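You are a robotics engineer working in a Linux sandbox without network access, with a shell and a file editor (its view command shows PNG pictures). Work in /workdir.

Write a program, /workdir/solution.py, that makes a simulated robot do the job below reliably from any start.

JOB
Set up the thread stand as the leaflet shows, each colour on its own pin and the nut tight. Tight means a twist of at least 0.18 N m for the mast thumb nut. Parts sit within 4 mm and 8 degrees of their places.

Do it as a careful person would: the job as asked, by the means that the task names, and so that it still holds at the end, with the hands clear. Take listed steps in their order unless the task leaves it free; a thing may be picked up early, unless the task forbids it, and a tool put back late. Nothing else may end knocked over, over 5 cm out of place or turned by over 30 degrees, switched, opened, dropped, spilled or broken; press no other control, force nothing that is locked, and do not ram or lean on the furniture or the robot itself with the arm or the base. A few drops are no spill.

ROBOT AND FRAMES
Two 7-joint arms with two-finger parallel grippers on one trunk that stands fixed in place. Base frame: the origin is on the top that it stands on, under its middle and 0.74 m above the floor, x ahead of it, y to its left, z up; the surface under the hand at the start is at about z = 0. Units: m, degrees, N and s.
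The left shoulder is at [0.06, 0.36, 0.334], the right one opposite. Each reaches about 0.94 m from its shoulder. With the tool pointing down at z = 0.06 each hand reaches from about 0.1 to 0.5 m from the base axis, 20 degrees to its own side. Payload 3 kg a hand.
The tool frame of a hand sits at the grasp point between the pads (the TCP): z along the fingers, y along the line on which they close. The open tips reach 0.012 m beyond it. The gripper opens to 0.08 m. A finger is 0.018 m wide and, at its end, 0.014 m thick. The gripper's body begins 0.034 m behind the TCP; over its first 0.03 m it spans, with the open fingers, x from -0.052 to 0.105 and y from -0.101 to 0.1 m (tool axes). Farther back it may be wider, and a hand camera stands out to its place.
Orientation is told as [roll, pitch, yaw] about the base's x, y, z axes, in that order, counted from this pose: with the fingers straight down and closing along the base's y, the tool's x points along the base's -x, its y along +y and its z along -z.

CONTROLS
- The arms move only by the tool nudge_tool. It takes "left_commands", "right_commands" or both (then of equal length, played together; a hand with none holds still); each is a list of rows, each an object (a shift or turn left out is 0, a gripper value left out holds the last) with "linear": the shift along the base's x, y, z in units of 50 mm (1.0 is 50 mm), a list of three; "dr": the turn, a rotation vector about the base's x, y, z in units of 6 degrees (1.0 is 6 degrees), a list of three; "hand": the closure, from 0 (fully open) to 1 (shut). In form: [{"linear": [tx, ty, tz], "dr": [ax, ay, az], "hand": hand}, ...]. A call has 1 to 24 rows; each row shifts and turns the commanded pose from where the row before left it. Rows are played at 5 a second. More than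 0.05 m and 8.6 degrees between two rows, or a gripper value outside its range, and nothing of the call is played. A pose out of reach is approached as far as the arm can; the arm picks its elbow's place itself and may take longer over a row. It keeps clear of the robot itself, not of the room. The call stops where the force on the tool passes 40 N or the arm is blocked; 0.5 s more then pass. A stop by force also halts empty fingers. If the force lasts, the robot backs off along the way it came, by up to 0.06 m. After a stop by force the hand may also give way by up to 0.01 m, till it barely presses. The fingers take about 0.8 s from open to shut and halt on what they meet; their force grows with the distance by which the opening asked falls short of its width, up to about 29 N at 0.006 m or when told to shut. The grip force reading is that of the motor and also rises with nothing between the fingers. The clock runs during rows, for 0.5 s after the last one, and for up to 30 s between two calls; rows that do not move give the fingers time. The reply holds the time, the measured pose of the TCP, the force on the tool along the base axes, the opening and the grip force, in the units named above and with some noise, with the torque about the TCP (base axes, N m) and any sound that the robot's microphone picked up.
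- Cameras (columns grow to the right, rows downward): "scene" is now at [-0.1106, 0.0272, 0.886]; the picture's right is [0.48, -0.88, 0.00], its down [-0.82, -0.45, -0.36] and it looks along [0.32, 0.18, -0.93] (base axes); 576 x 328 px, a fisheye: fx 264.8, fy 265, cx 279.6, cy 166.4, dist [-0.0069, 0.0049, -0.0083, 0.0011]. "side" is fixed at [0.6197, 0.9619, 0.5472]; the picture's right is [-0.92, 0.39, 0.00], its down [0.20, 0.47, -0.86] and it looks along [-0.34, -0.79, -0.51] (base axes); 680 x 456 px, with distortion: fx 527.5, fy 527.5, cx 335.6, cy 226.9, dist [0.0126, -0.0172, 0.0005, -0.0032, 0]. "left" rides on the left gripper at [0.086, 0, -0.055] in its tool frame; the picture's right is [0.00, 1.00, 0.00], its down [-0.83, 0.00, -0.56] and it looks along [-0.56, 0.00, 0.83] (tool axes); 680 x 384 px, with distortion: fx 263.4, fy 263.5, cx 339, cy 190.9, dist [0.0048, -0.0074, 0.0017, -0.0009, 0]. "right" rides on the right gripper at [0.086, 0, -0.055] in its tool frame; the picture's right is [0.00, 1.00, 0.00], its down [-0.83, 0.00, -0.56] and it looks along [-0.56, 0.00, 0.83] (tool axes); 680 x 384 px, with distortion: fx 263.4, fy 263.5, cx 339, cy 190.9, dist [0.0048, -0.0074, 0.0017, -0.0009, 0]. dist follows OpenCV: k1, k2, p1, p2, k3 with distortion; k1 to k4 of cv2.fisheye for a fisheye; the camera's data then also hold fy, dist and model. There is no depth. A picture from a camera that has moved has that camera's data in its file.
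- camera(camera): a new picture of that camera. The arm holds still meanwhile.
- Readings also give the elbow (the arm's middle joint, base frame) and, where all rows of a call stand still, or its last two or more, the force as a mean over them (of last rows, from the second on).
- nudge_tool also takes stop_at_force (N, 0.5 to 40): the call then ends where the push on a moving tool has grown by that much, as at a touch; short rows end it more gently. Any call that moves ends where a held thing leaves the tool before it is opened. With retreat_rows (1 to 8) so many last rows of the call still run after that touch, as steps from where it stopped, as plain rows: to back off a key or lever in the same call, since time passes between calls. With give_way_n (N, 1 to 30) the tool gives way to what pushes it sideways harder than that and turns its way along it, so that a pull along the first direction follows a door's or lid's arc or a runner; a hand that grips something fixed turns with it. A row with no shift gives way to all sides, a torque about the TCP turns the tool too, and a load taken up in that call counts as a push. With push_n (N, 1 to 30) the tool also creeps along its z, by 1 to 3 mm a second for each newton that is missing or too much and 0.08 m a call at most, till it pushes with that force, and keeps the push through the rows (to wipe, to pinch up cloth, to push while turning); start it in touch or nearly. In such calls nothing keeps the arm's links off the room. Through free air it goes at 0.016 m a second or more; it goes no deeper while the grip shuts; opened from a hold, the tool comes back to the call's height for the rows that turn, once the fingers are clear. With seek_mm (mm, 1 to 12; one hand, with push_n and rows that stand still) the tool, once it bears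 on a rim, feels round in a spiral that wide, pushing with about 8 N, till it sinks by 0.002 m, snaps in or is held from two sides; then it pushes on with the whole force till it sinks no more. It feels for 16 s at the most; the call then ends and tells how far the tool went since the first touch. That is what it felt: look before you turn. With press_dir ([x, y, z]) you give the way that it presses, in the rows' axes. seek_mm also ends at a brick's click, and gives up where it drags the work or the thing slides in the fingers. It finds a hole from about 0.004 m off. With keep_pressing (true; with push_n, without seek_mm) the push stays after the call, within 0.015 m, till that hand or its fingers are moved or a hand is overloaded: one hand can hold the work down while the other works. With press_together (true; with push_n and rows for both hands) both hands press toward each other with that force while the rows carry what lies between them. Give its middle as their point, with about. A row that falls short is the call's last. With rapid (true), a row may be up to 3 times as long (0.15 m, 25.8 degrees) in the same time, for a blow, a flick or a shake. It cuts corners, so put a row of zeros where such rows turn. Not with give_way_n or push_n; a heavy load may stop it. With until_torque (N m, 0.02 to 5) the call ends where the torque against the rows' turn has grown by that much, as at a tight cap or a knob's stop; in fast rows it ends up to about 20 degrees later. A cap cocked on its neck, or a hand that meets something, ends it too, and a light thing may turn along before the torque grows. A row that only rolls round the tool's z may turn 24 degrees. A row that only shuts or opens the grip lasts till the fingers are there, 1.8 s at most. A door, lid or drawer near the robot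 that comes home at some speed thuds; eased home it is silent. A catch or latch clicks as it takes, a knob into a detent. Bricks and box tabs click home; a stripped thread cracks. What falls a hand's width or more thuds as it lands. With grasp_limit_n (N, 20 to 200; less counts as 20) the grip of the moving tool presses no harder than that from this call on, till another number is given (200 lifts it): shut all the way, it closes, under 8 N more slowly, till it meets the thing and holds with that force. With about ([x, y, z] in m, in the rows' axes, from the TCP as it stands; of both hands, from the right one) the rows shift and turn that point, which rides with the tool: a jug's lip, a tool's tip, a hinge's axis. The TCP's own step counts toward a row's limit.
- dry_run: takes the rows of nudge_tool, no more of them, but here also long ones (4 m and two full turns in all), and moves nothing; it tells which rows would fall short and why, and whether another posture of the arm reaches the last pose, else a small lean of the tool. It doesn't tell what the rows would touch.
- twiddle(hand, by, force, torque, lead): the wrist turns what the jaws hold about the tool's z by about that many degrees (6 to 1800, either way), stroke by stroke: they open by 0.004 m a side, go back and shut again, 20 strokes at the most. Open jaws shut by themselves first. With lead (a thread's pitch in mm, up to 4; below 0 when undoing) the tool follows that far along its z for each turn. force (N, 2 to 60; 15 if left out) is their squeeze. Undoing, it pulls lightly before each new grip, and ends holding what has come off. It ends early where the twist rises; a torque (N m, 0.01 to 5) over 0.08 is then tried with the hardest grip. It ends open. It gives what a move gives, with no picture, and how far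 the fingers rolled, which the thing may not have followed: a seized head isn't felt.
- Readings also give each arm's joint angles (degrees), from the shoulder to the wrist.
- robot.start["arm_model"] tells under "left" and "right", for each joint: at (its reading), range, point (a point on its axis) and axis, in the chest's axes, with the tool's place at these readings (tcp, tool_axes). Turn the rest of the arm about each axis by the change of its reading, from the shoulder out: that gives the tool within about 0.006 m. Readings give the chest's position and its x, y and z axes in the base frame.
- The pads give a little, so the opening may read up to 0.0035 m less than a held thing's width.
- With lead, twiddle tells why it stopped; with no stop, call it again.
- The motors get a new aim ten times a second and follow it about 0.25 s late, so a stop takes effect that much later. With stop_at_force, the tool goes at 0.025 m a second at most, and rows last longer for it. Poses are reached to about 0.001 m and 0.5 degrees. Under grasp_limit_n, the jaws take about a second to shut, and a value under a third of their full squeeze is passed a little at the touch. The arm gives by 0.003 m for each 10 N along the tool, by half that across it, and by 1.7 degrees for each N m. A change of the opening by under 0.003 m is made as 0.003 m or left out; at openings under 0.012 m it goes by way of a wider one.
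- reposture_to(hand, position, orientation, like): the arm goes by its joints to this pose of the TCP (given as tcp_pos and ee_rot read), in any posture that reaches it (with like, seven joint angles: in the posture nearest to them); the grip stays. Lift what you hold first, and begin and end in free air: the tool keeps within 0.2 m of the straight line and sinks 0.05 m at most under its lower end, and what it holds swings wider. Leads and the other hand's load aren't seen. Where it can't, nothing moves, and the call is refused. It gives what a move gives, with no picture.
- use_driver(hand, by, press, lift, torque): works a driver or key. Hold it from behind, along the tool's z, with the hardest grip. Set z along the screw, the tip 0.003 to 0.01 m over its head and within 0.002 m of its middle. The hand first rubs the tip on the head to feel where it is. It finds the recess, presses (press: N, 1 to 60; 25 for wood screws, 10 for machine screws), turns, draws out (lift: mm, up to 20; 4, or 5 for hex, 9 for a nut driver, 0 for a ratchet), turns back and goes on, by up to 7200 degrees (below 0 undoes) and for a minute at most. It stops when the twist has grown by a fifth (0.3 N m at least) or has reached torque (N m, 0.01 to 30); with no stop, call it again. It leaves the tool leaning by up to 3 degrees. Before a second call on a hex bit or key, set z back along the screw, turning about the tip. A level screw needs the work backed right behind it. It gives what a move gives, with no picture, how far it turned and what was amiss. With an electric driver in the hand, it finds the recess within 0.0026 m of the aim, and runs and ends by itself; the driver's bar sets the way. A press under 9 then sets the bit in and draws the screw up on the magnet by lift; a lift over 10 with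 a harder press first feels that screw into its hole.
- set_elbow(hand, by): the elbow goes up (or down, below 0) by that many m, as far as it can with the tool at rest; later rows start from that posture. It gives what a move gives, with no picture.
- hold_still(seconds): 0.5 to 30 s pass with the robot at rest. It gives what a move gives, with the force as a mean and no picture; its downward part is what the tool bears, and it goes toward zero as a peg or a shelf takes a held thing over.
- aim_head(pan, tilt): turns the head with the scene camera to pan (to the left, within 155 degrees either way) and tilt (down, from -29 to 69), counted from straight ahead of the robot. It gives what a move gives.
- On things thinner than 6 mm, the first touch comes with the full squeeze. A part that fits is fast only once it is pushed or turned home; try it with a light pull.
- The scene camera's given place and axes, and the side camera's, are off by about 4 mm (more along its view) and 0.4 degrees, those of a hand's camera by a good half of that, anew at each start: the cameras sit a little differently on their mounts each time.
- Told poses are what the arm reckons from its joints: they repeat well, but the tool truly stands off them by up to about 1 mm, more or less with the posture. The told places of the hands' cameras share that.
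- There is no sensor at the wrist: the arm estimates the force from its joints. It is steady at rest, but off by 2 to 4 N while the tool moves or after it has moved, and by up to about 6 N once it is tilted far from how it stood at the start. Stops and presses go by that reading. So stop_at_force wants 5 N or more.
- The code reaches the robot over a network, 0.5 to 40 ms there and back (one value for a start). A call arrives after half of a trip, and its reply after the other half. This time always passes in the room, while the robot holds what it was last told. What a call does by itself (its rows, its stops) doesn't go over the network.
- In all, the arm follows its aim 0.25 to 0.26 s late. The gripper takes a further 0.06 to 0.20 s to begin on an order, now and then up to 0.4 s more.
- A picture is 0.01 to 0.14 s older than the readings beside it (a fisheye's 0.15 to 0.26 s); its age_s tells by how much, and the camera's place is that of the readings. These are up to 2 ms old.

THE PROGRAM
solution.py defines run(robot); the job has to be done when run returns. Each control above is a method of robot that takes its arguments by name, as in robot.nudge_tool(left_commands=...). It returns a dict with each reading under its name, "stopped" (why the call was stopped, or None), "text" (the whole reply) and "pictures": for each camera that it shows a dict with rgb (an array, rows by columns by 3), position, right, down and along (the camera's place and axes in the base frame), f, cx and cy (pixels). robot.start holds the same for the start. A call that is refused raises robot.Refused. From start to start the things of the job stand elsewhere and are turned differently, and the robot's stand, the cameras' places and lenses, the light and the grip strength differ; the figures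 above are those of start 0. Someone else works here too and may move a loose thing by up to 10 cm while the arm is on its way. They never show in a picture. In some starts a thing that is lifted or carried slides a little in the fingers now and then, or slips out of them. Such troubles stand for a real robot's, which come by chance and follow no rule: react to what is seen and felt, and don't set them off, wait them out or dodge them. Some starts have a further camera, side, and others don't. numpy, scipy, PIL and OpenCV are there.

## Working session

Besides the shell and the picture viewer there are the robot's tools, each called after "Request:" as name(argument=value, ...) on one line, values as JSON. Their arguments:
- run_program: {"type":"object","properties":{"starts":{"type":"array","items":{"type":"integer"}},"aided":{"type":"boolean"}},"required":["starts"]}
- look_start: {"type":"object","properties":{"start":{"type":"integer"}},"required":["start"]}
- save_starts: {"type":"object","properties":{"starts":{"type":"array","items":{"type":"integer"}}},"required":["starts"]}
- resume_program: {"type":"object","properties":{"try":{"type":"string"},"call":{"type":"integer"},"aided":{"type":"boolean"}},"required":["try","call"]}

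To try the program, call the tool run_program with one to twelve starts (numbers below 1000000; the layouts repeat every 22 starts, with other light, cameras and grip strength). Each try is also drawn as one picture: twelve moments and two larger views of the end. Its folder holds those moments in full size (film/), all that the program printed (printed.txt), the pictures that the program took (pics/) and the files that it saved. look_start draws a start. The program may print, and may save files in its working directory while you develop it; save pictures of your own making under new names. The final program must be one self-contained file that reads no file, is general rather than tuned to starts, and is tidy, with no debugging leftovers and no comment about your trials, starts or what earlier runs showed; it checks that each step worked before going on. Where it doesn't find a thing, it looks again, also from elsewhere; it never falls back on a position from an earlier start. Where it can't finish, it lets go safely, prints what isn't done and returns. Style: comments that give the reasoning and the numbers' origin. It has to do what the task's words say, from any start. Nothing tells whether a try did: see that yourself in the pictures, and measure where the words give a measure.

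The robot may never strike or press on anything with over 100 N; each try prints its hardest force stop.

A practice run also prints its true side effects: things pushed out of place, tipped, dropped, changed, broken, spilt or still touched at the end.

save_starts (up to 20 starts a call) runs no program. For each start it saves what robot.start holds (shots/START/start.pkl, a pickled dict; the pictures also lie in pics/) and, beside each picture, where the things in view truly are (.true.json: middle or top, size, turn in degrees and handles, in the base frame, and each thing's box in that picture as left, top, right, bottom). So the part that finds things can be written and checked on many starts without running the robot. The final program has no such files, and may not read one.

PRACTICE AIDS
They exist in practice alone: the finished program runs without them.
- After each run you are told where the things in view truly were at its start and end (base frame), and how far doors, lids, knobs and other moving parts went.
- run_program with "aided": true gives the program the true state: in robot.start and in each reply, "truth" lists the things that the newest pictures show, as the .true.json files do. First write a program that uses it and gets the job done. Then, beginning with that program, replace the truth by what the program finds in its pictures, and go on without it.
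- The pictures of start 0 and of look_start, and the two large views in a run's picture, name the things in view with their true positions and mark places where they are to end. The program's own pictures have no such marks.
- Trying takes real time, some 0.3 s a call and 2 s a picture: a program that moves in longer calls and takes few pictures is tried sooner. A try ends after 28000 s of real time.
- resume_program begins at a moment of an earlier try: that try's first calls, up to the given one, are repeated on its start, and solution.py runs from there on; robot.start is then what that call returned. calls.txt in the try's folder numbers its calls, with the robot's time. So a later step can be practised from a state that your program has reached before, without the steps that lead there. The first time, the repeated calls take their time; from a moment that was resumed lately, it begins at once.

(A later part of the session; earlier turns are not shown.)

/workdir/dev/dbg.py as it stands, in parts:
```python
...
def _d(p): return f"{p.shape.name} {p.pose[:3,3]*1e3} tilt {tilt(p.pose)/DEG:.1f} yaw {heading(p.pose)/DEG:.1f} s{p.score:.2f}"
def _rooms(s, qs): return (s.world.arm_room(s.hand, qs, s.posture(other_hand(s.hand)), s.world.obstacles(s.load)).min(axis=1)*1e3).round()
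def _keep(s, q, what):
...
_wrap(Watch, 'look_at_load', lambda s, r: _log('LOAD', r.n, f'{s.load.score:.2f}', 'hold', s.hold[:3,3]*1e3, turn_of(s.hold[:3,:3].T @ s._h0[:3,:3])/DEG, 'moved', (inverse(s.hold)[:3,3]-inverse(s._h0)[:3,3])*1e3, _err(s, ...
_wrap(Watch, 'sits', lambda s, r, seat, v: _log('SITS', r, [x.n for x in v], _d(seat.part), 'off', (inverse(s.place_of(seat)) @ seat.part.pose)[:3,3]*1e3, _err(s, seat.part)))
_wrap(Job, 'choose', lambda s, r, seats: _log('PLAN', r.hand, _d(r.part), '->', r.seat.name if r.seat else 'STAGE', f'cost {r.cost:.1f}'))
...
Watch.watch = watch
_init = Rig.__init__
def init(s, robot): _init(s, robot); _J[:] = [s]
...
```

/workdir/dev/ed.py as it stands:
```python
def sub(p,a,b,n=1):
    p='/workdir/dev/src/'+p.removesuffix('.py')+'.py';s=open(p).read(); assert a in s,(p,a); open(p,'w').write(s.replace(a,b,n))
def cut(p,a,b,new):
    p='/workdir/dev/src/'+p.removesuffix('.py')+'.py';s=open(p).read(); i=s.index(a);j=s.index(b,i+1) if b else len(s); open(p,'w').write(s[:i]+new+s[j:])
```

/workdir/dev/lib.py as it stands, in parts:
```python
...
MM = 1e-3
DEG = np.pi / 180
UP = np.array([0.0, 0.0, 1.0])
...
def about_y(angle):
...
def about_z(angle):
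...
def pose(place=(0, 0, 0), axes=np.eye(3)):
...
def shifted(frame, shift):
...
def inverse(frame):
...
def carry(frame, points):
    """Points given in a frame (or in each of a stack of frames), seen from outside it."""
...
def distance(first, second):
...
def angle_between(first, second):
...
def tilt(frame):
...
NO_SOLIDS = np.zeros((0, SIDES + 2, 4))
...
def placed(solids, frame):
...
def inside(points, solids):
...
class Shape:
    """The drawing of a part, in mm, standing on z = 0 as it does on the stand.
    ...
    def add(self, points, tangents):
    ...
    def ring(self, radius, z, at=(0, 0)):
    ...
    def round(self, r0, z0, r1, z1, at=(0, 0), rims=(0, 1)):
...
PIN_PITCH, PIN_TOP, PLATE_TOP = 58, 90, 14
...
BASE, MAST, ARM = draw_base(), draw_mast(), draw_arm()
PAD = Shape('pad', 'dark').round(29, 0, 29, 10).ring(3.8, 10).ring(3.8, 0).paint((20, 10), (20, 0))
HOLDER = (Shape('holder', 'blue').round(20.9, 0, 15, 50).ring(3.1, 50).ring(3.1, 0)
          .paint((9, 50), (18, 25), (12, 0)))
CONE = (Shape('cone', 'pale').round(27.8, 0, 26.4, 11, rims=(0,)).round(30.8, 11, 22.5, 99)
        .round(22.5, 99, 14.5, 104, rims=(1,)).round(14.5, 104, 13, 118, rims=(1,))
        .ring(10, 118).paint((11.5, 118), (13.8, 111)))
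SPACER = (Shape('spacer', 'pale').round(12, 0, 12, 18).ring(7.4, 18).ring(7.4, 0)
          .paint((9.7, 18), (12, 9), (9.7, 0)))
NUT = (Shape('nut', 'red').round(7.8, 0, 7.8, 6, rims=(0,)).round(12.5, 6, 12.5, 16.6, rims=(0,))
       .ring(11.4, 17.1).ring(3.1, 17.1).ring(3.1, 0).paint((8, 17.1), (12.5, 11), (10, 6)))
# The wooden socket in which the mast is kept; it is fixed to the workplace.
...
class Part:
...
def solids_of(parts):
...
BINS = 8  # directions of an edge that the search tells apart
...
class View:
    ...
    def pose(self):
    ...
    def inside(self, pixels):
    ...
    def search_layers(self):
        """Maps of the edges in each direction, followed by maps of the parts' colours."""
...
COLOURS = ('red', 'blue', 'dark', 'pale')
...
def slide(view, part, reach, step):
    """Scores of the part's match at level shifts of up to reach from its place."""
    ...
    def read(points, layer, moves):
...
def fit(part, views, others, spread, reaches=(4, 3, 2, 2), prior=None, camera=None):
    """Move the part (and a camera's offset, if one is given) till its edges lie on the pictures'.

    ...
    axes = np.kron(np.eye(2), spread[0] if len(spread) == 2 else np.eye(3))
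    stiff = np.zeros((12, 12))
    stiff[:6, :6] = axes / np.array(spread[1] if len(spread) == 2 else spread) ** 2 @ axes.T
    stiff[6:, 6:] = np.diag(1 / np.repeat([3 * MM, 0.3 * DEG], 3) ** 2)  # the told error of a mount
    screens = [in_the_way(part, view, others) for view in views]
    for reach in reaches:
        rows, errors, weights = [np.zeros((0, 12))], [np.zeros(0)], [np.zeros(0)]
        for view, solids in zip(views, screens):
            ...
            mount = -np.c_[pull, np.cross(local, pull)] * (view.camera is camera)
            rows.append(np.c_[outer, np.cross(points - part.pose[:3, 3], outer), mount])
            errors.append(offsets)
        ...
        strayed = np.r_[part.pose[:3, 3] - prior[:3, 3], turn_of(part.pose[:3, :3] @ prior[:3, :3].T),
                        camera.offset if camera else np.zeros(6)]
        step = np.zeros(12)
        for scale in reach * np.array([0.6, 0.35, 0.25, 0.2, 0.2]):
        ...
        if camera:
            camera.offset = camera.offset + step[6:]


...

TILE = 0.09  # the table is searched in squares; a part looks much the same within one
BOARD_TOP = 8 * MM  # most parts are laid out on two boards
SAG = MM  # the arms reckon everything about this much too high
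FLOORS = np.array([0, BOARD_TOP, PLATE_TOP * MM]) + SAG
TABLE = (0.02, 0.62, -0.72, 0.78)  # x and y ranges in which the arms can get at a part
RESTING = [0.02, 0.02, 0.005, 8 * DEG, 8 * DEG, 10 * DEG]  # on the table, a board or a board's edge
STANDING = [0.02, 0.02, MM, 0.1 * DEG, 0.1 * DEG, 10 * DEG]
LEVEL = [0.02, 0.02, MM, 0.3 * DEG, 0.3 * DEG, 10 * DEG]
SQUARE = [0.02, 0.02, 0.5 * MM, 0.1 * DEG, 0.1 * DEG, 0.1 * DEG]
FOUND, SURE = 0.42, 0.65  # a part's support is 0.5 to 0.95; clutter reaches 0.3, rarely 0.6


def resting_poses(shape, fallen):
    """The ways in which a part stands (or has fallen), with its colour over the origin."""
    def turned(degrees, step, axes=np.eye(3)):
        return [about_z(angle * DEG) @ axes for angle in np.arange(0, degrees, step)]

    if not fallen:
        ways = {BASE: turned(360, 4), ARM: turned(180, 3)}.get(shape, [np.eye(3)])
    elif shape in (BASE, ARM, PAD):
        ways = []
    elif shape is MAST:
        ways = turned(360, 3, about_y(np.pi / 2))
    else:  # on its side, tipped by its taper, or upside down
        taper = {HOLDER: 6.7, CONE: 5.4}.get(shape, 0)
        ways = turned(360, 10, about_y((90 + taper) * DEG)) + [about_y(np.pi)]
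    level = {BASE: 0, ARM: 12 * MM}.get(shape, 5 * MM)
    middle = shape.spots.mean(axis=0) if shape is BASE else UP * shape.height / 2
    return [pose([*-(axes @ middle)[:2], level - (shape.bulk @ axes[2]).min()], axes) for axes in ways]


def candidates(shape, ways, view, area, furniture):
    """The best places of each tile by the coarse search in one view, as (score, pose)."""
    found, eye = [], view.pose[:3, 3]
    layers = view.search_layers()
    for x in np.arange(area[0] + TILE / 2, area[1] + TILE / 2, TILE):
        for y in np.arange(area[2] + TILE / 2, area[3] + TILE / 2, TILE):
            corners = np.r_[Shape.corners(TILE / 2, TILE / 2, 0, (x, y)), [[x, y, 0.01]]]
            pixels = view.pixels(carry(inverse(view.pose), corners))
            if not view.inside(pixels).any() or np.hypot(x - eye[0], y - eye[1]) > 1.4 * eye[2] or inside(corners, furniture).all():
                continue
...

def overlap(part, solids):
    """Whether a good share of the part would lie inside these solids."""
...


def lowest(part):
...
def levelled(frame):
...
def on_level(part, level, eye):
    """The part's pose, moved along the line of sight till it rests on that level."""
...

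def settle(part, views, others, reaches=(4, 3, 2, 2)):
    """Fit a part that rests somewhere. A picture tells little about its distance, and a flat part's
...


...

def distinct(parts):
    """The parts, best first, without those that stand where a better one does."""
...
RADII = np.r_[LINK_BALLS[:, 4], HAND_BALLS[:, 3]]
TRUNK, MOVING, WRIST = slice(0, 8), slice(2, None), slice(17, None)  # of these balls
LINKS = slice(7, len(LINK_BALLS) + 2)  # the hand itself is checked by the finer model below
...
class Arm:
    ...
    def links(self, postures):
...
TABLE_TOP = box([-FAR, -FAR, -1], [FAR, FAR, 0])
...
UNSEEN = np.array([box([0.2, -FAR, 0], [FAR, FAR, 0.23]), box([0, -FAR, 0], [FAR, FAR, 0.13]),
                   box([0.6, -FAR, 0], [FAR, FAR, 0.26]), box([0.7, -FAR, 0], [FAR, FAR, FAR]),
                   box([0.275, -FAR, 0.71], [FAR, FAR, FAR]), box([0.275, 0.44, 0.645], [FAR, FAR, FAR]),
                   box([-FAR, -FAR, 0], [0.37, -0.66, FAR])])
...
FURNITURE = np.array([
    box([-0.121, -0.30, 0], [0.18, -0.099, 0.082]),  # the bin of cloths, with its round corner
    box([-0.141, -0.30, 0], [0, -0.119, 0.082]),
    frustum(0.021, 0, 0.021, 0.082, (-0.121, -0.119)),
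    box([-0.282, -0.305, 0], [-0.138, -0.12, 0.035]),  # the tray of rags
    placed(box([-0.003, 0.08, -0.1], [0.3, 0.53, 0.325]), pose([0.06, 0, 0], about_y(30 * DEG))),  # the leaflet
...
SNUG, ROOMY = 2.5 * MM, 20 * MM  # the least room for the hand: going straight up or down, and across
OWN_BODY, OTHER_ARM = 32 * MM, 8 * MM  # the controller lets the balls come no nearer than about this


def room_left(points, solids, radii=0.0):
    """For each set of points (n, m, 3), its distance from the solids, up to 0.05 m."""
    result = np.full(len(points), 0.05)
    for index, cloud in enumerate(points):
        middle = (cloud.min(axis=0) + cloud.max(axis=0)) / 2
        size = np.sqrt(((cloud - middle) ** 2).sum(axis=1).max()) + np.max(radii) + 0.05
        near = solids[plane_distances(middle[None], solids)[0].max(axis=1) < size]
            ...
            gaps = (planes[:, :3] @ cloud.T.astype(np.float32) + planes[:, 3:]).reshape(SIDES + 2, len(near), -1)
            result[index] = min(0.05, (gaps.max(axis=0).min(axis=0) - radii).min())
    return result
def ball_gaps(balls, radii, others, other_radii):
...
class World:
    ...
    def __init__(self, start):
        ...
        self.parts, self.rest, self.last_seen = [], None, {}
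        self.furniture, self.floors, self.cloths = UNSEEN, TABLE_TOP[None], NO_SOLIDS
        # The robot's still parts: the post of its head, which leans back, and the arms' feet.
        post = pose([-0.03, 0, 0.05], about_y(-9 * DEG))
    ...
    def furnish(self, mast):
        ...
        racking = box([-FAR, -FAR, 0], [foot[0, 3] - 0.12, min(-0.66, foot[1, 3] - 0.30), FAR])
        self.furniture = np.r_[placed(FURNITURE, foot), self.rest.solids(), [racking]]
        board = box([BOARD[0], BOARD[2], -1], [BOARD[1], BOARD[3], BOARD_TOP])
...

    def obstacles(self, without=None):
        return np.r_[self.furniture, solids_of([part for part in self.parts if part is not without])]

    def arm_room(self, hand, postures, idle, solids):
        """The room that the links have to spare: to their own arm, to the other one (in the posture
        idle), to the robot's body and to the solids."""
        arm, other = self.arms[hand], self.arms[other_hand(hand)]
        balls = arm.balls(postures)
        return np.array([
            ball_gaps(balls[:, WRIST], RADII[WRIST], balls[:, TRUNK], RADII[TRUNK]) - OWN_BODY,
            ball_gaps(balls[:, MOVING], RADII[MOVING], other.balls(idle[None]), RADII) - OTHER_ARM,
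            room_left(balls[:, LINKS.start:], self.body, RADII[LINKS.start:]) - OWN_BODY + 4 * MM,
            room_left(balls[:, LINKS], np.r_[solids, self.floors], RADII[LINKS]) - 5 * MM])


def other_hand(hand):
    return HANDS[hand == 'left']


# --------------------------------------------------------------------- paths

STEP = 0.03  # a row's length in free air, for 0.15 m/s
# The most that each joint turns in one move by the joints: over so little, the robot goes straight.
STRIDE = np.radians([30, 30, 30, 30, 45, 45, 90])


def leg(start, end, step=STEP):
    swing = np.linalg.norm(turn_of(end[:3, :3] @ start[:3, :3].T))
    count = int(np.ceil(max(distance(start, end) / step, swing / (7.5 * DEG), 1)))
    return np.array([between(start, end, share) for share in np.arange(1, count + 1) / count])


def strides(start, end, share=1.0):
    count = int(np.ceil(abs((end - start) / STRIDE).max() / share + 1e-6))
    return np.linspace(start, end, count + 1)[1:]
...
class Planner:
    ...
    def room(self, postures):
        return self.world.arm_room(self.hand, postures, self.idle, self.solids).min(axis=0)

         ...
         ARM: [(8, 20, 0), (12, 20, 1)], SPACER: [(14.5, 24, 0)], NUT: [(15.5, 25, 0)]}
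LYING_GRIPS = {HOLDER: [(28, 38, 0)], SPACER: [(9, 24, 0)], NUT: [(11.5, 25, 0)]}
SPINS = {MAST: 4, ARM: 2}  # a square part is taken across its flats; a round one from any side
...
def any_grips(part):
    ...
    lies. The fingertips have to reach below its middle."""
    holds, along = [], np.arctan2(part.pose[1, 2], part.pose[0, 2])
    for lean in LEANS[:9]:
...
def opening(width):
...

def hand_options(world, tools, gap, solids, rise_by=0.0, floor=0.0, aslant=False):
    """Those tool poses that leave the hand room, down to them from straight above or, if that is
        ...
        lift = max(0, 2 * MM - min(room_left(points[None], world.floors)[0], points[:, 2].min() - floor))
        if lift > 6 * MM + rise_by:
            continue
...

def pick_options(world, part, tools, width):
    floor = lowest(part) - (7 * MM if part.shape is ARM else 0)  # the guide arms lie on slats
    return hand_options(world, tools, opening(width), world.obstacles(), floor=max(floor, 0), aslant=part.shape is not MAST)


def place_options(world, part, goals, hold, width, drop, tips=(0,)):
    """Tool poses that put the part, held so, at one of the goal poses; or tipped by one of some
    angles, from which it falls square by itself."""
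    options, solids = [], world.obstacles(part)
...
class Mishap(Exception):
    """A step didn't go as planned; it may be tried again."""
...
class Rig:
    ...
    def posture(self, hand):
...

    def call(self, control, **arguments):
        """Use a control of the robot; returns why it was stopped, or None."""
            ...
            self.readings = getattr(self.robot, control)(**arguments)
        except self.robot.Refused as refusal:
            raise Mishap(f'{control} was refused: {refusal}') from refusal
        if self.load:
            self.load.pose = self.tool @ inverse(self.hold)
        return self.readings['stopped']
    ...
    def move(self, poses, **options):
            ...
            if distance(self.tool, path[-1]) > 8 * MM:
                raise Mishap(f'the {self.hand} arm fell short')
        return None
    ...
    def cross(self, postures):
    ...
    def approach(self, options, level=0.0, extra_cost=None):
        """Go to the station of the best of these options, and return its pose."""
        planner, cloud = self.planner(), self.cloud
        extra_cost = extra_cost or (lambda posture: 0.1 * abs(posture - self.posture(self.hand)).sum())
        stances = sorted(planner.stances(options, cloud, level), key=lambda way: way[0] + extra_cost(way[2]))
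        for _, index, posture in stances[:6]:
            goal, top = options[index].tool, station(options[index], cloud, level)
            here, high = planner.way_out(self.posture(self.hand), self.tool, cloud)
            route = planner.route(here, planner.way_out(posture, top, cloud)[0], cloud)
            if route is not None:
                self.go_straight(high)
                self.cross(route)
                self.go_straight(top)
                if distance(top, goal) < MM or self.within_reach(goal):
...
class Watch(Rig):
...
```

```bash
cd /workdir/dev; export OMP_NUM_THREADS=1; python3 - <<'EOF'
from ed import *
sub('2_shapes','.ring(11.4, 17.1)','.ring(11.7, 17.1)')
# ---- swell nuisance in the fit
sub('3_vision','''    stiff = np.zeros((12, 12))
''','''    stiff = np.zeros((13, 13))
''')
sub('3_vision','''    stiff[6:, 6:] = np.diag(1 / np.repeat([3 * MM, 0.3 * DEG], 3) ** 2)  # the told error of a mount
''','''    stiff[6:12, 6:12] = np.diag(1 / np.repeat([3 * MM, 0.3 * DEG], 3) ** 2)  # the told error of a mount
    # Round edges make a part seem up to 0.3 mm larger or smaller; that must not pass for a change of distance.
    stiff[12, 12] = (max(part.shape.radius, part.shape.height / 2) / (0.3 * MM)) ** 2
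''')
sub('3_vision','[np.zeros((0, 12))]','[np.zeros((0, 13))]')
sub('3_vision','''            rows.append(np.c_[outer, np.cross(points - part.pose[:3, 3], outer), mount])''',
'''            swell = (outer * (points - part.middle)).sum(axis=1)
            rows.append(np.c_[outer, np.cross(points - part.pose[:3, 3], outer), mount, swell])''')
sub('3_vision','''camera.offset if camera else np.zeros(6)]
        step = np.zeros(12)''','''camera.offset if camera else np.zeros(6), 0]
        step = np.zeros(13)''')
sub('3_vision','camera.offset + step[6:]','camera.offset + step[6:12]')
# ---- search
cut('4_search','TILE =','def overlap(','''TILE = 0.09  # the table is searched in squares; a part looks much the same within one
TABLE = (0.02, 0.62, -0.72, 0.78)  # x and y ranges in which the arms can get at a part
BOARD_TOP, SLAT_TOP = 8 * MM, 15 * MM  # most parts are laid out on two boards, the guide arms on slats
SAG = MM  # the arms reckon everything about this much too high
# How far a fit may shift and turn a part.
RESTING = [0.02, 0.02, 0.005, 8 * DEG, 8 * DEG, 10 * DEG]
STANDING = [0.02, 0.02, 0.5 * MM, 0.1 * DEG, 0.1 * DEG, 10 * DEG]
LEVEL = [0.02, 0.02, MM, 0.3 * DEG, 0.3 * DEG, 10 * DEG]
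SQUARE = [0.02, 0.02, 0.5 * MM, 0.1 * DEG, 0.1 * DEG, 0.1 * DEG]
FOUND, SURE = 0.42, 0.65  # a part's support is 0.5 to 0.95; clutter reaches 0.3, rarely 0.6
# The tilts, in degrees, of a part that has fallen over (tipped by its taper), and of one that leans on something.
UPRIGHT, FALLEN, LEANING = {}, {HOLDER: (97, 180), CONE: (95, 180), MAST: (90,), SPACER: (90,), NUT: (90, 180)}, {
    PAD: (15, 30, 45, 60, 80), HOLDER: (25, 55, 75, 115), CONE: (20, 60, 80, 110), MAST: (20, 50, 65, 80, 100, 115),
    ARM: (8, 18, 30, 45, 60), SPACER: (30, 60), NUT: (30, 60, 120, 150)}


def resting_poses(shape, tilts):
    """The part at these tilts and facing every way, on z = 0 and with its colour over the origin."""
    step = {BASE: 4, ARM: 3, MAST: 3, CONE: 10}.get(shape, 15)  # degrees, for a miss of 3 mm at its ends
    ways = []
    for angle in tilts:
        span = 360 if angle % 180 or shape is BASE else 180 if shape is ARM else 1
        ways += [about_z(yaw * DEG) @ about_y(angle * DEG) for yaw in range(0, span, step)]
    middle = shape.spots.mean(axis=0) if shape is BASE else UP * shape.height / 2
    return [pose([*-(axes @ middle)[:2], -(shape.bulk @ axes[2]).min()], axes) for axes in ways]


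def candidates(shape, ways, view, area, world):
    """The best places of each tile by the coarse search in one view, as (score, pose)."""
    found, eye = [], view.pose[:3, 3]
    layers = view.search_layers()
    for x in np.arange(area[0] + TILE / 2, area[1] + TILE / 2, TILE):
        for y in np.arange(area[2] + TILE / 2, area[3] + TILE / 2, TILE):
            low = {BASE: 0, ARM: 12 * MM}.get(shape, 5 * MM)  # near enough to the table, the boards and the plate
            for level in [low] + [level for level in world.levels([x, y], TILE / 2) if level > 0.02]:
                corners = np.r_[Shape.corners(TILE / 2, TILE / 2, level, (x, y)), [[x, y, level]]]
                pixels = view.pixels(carry(inverse(view.pose), corners))
                if (not view.inside(pixels).any() or np.hypot(x - eye[0], y - eye[1]) > 1.4 * (eye[2] - level)
                        or inside(corners, world.fixtures).all()):
                    continue
                if shape.colour in ('red', 'blue'):  # rare colours: most tiles can be passed over
                    near, far = np.clip([pixels.min(axis=0) - 30, pixels.max(axis=0) + 30], 0, 9999).astype(int)
                    if layers[BINS + COLOURS.index(shape.colour), near[1]:far[1], near[0]:far[0]].max(initial=0) < 0.5:
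                        continue
                best = []
                for way in ways:
                    part = Part(shape, shifted(way, [x, y, level]))
                    shifts, scores = slide(view, part, TILE / 2, 3 * MM)
                    for _ in range(2):
                        peak = scores.argmax()
                        best.append((scores[peak], part.pose, shifts[peak]))
                        scores[abs(shifts - shifts[peak]).max(axis=1) < 0.022] = 0
                best.sort(key=lambda entry: -entry[0])
                found += [(score, shifted(frame, shift)) for score, frame, shift in best[:4]]
    return sorted(found, key=lambda entry: -entry[0])


''')
cut('4_search','def settle(','def distinct(','''def settle(part, views, others, world):
    """Fit a part that rests somewhere. A picture tells little about its distance, and a flat part's
    rims are easily mixed up into a false tilt; so it is preferred as standing level on a floor."""
    trials, eye = [(part.pose, RESTING, 0)], views[0].pose[:3, 3]
    levels = [level for level in world.levels(part.middle) if abs(level - lowest(part)) < 0.012]
    if part.shape is BASE:
        trials = [(part.pose, LEVEL, 0)]
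    elif part.shape is MAST and part.pose[0, 0] + part.pose[2, 2] > 1.95:  # its rest holds it square to the table
        trials = [(pose([part.pose[0, 3] + ahead, part.pose[1, 3], BOARD_TOP + SAG]), SQUARE, 0) for ahead in (0, 3 * MM, -3 * MM)]
    elif abs(part.pose[2, 2]) > np.cos(25 * DEG):
        upright = Part(part.shape, levelled(part.pose))
        trials += [(on_level(upright, level, eye), STANDING, 0.08 - abs(level - lowest(part)) / 0.2) for level in levels]
    else:
        trials += [(on_level(part, level, eye), RESTING, 0) for level in levels if abs(level - lowest(part)) > 3 * MM]
    return best_fit(part, views, others, trials, (6, 4, 3, 2), slack=1.5 if part.shape is BASE else 1)


def search(shape, count, views, others, world, area=TABLE, tilts=(0,)):
    """Up to count parts of a shape that are not among the others, best first."""
    ways, found, tried = resting_poses(shape, tilts), [], []
    taken = np.r_[world.fixtures, solids_of(others)]
    for view in views:
        budget = 2 * count + 2 + 2 * len(tilts)
        own = [view] + [other for other in views if other.camera is view.camera and other is not view]  # the arms differ by 2 mm
        for score, frame in candidates(shape, ways, view, area, world):
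            part = Part(shape, frame)
            if budget == 0 or score < 0.08:
                break
            if (overlap(part, np.r_[taken, solids_of([known for known in found if known.score > SURE])])
                    or any(distance(frame, old) < 5 * MM and abs(frame - old).max() < 0.05 for old in tried)):
                continue
            budget -= 1
            tried.append(frame)
            fit(part, [view], others, LEVEL, reaches=(6, 4, 3) if shape is BASE else (3,))
            score, shown = settle(part, own, others, world)
            rests = any(-7 * MM < lowest(part) - level < 0.02 for level in world.levels(part.middle, 0.05))
            if (score > FOUND and shown > min(1.15, 0.5 * len(own)) and rests and not overlap(part, taken)
                    and angle_between(part.pose[:3, 2], frame[:3, 2]) < 25 * DEG):
                found.append(part)
        found = distinct(found)
        if sum(part.score > SURE for part in found) >= count:
            break
    return found[:count]


''')
sub('4_search','''# The tilts, in degrees, of a part that has fallen over (tipped by its taper), and of one that leans on something.
UPRIGHT, FALLEN, LEANING = {}, {HOLDER: (97, 180), CONE: (95, 180), MAST: (90,), SPACER: (90,), NUT: (90, 180)}, {
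    PAD: (15, 30, 45, 60, 80), HOLDER: (25, 55, 75, 115), CONE: (20, 60, 80, 110), MAST: (20, 50, 65, 80, 100, 115),
    ARM: (8, 18, 30, 45, 60), SPACER: (30, 60), NUT: (30, 60, 120, 150)}
''','''# The tilts, in degrees, of a part that has fallen over (tipped by its taper), and of one that leans on something.
FALLEN = {HOLDER: (97, 180), CONE: (95, 180), MAST: (90,), SPACER: (90,), NUT: (90, 180)}
LEANING = {PAD: (15, 30, 45, 60, 80), HOLDER: (25, 55, 75, 115), CONE: (20, 60, 80, 110), SPACER: (30, 60),
           MAST: (20, 50, 65, 80, 100, 115), ARM: (8, 18, 30, 45, 60), NUT: (30, 60, 120, 150)}
''')
# ---- world
sub('6_room','''        self.furniture, self.floors, self.cloths = UNSEEN, TABLE_TOP[None], NO_SOLIDS
''','''        self.fixtures, self.floors, self.cloths = NO_SOLIDS, TABLE_TOP[None], NO_SOLIDS
        self.margins = np.array(MARGINS)
''')
sub('6_room','self.furniture = np.r_[placed(FURNITURE','self.fixtures = np.r_[placed(FURNITURE')
cut('6_room','    def obstacles(','def other_hand','''    def obstacles(self, without=None):
        return np.r_[self.fixtures if self.rest else UNSEEN, solids_of([part for part in self.parts if part is not without])]

    def levels(self, point, reach=0.015):
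        """The heights on which a loose part may rest, within reach of a point."""
        spots = np.r_[Shape.corners(reach, reach, 4 * MM, point[:2]), [[*point[:2], 4 * MM]]]
        plate = solids_of([part for part in self.parts if part.shape is BASE])
        on_plate, on_board, levels = inside(spots, plate), inside(spots, self.floors[1:]), set()
        if on_plate.any():
            tops = [part.pose[2, 3] + part.shape.height for part in self.parts
                    if part.shape is not MAST and part.pose[2, 3] > 0.012 and inside(part.pose[None, :3, 3] * [1, 1, 0], plate)]
            levels |= {PLATE_TOP * MM} | {np.mean([top for top in tops if abs(top - other) < 5 * MM]) - SAG for other in tops}
        if on_board.any():
            levels.add(BOARD_TOP)
        if not (on_plate | on_board).all():  # the left board isn't mapped; it begins beyond the base
            levels |= {0} if self.rest and point[1] < self.rest.pose[1, 3] + 0.36 else {0, BOARD_TOP, SLAT_TOP}
        return np.array(sorted(levels)) + SAG

    def self_room(self, hand, postures, idle):
        """The room to spare to each part of the robot; idle is the other arm's posture."""
        balls, others = self.arms[hand].balls(postures), self.arms[other_hand(hand)].balls(idle[None])
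        return np.array([ball_gaps(balls[:, WRIST], RADII[WRIST], balls[:, TRUNK], RADII[TRUNK]),
                         ball_gaps(balls[:, MOVING], RADII[MOVING], others[:, TRUNK], RADII[TRUNK]),
                         ball_gaps(balls[:, MOVING], RADII[MOVING], others[:, TRUNK.stop:], RADII[TRUNK.stop:]),
                         room_left(balls[:, LINKS.start:], self.body, RADII[LINKS.start:], 0.08)]) - self.margins[:, None]

    def shun(self, hand, postures, idle):
        """The controller has kept the arm from these postures: widen the margin that is tightest there."""
        rooms = self.self_room(hand, postures, idle).min(axis=1)
        if rooms.min() < 0.03:
            self.margins[rooms.argmin()] += max(0, rooms.min()) + 3 * MM


''')
sub('6_room','''OWN_BODY, OTHER_ARM = 32 * MM, 8 * MM  # the controller lets the balls come no nearer than about this''',
'''# About how near the controller lets the balls come: to their own arm's trunk, to the other arm's
# trunk, to the rest of that arm, and to the robot's body.
MARGINS = (32 * MM, 10 * MM, 35 * MM, 28 * MM)''')
sub('6_room','''def room_left(points, solids, radii=0.0):
    """For each set of points (n, m, 3), its distance from the solids, up to 0.05 m."""
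    result = np.full(len(points), 0.05)''','''def room_left(points, solids, radii=0.0, most=0.05):
    """For each set of points (n, m, 3), its distance from the solids, up to the most that matters."""
    result = np.full(len(points), most)''')
sub('6_room','np.max(radii) + 0.05','np.max(radii) + most');sub('6_room','min(0.05, (gaps','min(most, (gaps')
sub('6_room','''        return self.world.arm_room(self.hand, postures, self.idle, self.solids).min(axis=0)''',
'''        """The room to spare round the links."""
        outer = room_left(self.arm.balls(postures)[:, LINKS], np.r_[self.solids, self.world.floors], RADII[LINKS])
        return np.minimum(outer - 5 * MM, self.world.self_room(self.hand, postures, self.idle).min(axis=0))''')
# ---- rig
sub('8_rig','''                raise Mishap(f'the {self.hand} arm fell short')''','''                self.shun(self.posture(self.hand)[None])
                raise Mishap(f'the {self.hand} arm fell short')''')
sub('8_rig','''    def call(self''','''    def shun(self, postures):
        self.world.shun(self.hand, postures, self.posture(other_hand(self.hand)))

    def call(self''')
sub('8_rig','''        except self.robot.Refused as refusal:
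''','''        except self.robot.Refused as refusal:
            if 'like' in arguments:
                self.shun(strides(self.posture(self.hand), np.radians(arguments['like']) * self.world.arms[self.hand].signs, 0.2))
''')
sub('8_rig','''        """Go to the station of the best of these options, and return its pose."""
        planner''','''        """Go to the station of the best of these options, and return its pose."""
        for _ in range(3):  # where the controller has kept the arm from a way, another is planned
            margins = self.world.margins.copy()
            try:
                return self.try_approach(options, level, extra_cost)
            except Mishap:
                if (margins == self.world.margins).all():
                    raise
        raise Mishap(f'the {self.hand} arm is kept from going there')

    def try_approach(self, options, level, extra_cost):
        planner''')
# ---- grips
sub('7_grips','''LYING_GRIPS = {HOLDER: [(28, 38, 0)],''','''LYING_GRIPS = {HOLDER: [(28, 38, 0)], MAST: [(160, 14, 0), (135, 14, 1)],''')
sub('7_grips','def hand_options(world, tools, gap, solids, rise_by=0.0, floor=0.0, aslant=False):','def hand_options(world, tools, gap, solids, rise_by=0.0, floor=0.0, most_lift=6 * MM, aslant=False):')
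sub('7_grips','if lift > 6 * MM + rise_by:','if lift > most_lift + rise_by:')
cut('7_grips','def pick_options','def place_options','''def pick_options(world, part, tools, width):
    on_slats = part.shape is ARM and lowest(part) > SLAT_TOP - 3 * MM
    lying_mast = part.shape is MAST and tilt(part.pose) > 40 * DEG  # the fingertips' corners will do for it
    return hand_options(world, tools, opening(width), world.obstacles(), floor=max(0, lowest(part) - 7 * MM * on_slats),
                        most_lift=(12 if lying_mast else 6) * MM, aslant=part.shape is not MAST or lying_mast)


''')
sub('7_grips','''    holds, along = [], np.arctan2(part.pose[1, 2], part.pose[0, 2])''','''    holds, along = [], np.arctan2(*part.pose[1::-1, 0 if part.shape is ARM else 2])''')
s=open('dbg.py').read()
s=s.replace("(s.world.arm_room(s.hand, qs, s.posture(other_hand(s.hand)), s.world.obstacles(s.load)).min(axis=1)*1e3).round()","((s.world.self_room(s.hand, qs, s.posture(other_hand(s.hand))).min(axis=1)+s.world.margins-MARGINS)*1e3).round()")
s=s.replace("'off', (inverse(s.place_of(seat)) @ seat.part.pose)[:3,3]*1e3, ","'off', (inverse(s.place_of(seat)) @ _F[0])[:3,3]*1e3, ").replace("_init = Rig","""_F = [None]; _bf = best_fit
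def best_fit(part, *a, **k):
    r = _bf(part, *a, **k); _F[0] = part.pose; return r
_init = Rig""")
open('dbg.py','w').write(s)
EOF
grep -n "furniture\|settle(\|search(\|FLOORS" src/9*.py src/7*.py src/8*.py
```

```text
src/9a_watch.py:99:        furniture = self.world.furniture if self.world.rest else NO_SOLIDS
src/9a_watch.py:100:        found = search(shape, count, views, others, furniture, area) if count else []
src/9a_watch.py:103:            found = distinct(found + search(shape, count, views, others, furniture, area, fallen=True))[:count]
src/9a_watch.py:127:        """Find the base and calibrate on it; find the mast, which tells where the furniture is;
src/9a_watch.py:180:                for again in search(part.shape, 1, [view], others, self.world.furniture, around(part.middle, 0.13)):
src/9b_job.py:131:            if distance(part.pose, planned) < 6 * MM and settle(part, views, others, (6, 4, 3, 2))[0] < GONE:
src/9b_job.py:255:            slipping = re.search(r'at about ([0-9.]+) N m', stopped)
```

```bash
cd /workdir/dev; wc -l src/*.py
```

```text
   139 src/1_geom.py
   179 src/2_shapes.py
   249 src/3_vision.py
   147 src/4_search.py
   129 src/5_arm.py
   246 src/6_room.py
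   153 src/7_grips.py
   175 src/8_rig.py
   228 src/9a_watch.py
   346 src/9b_job.py
  1991 total
```

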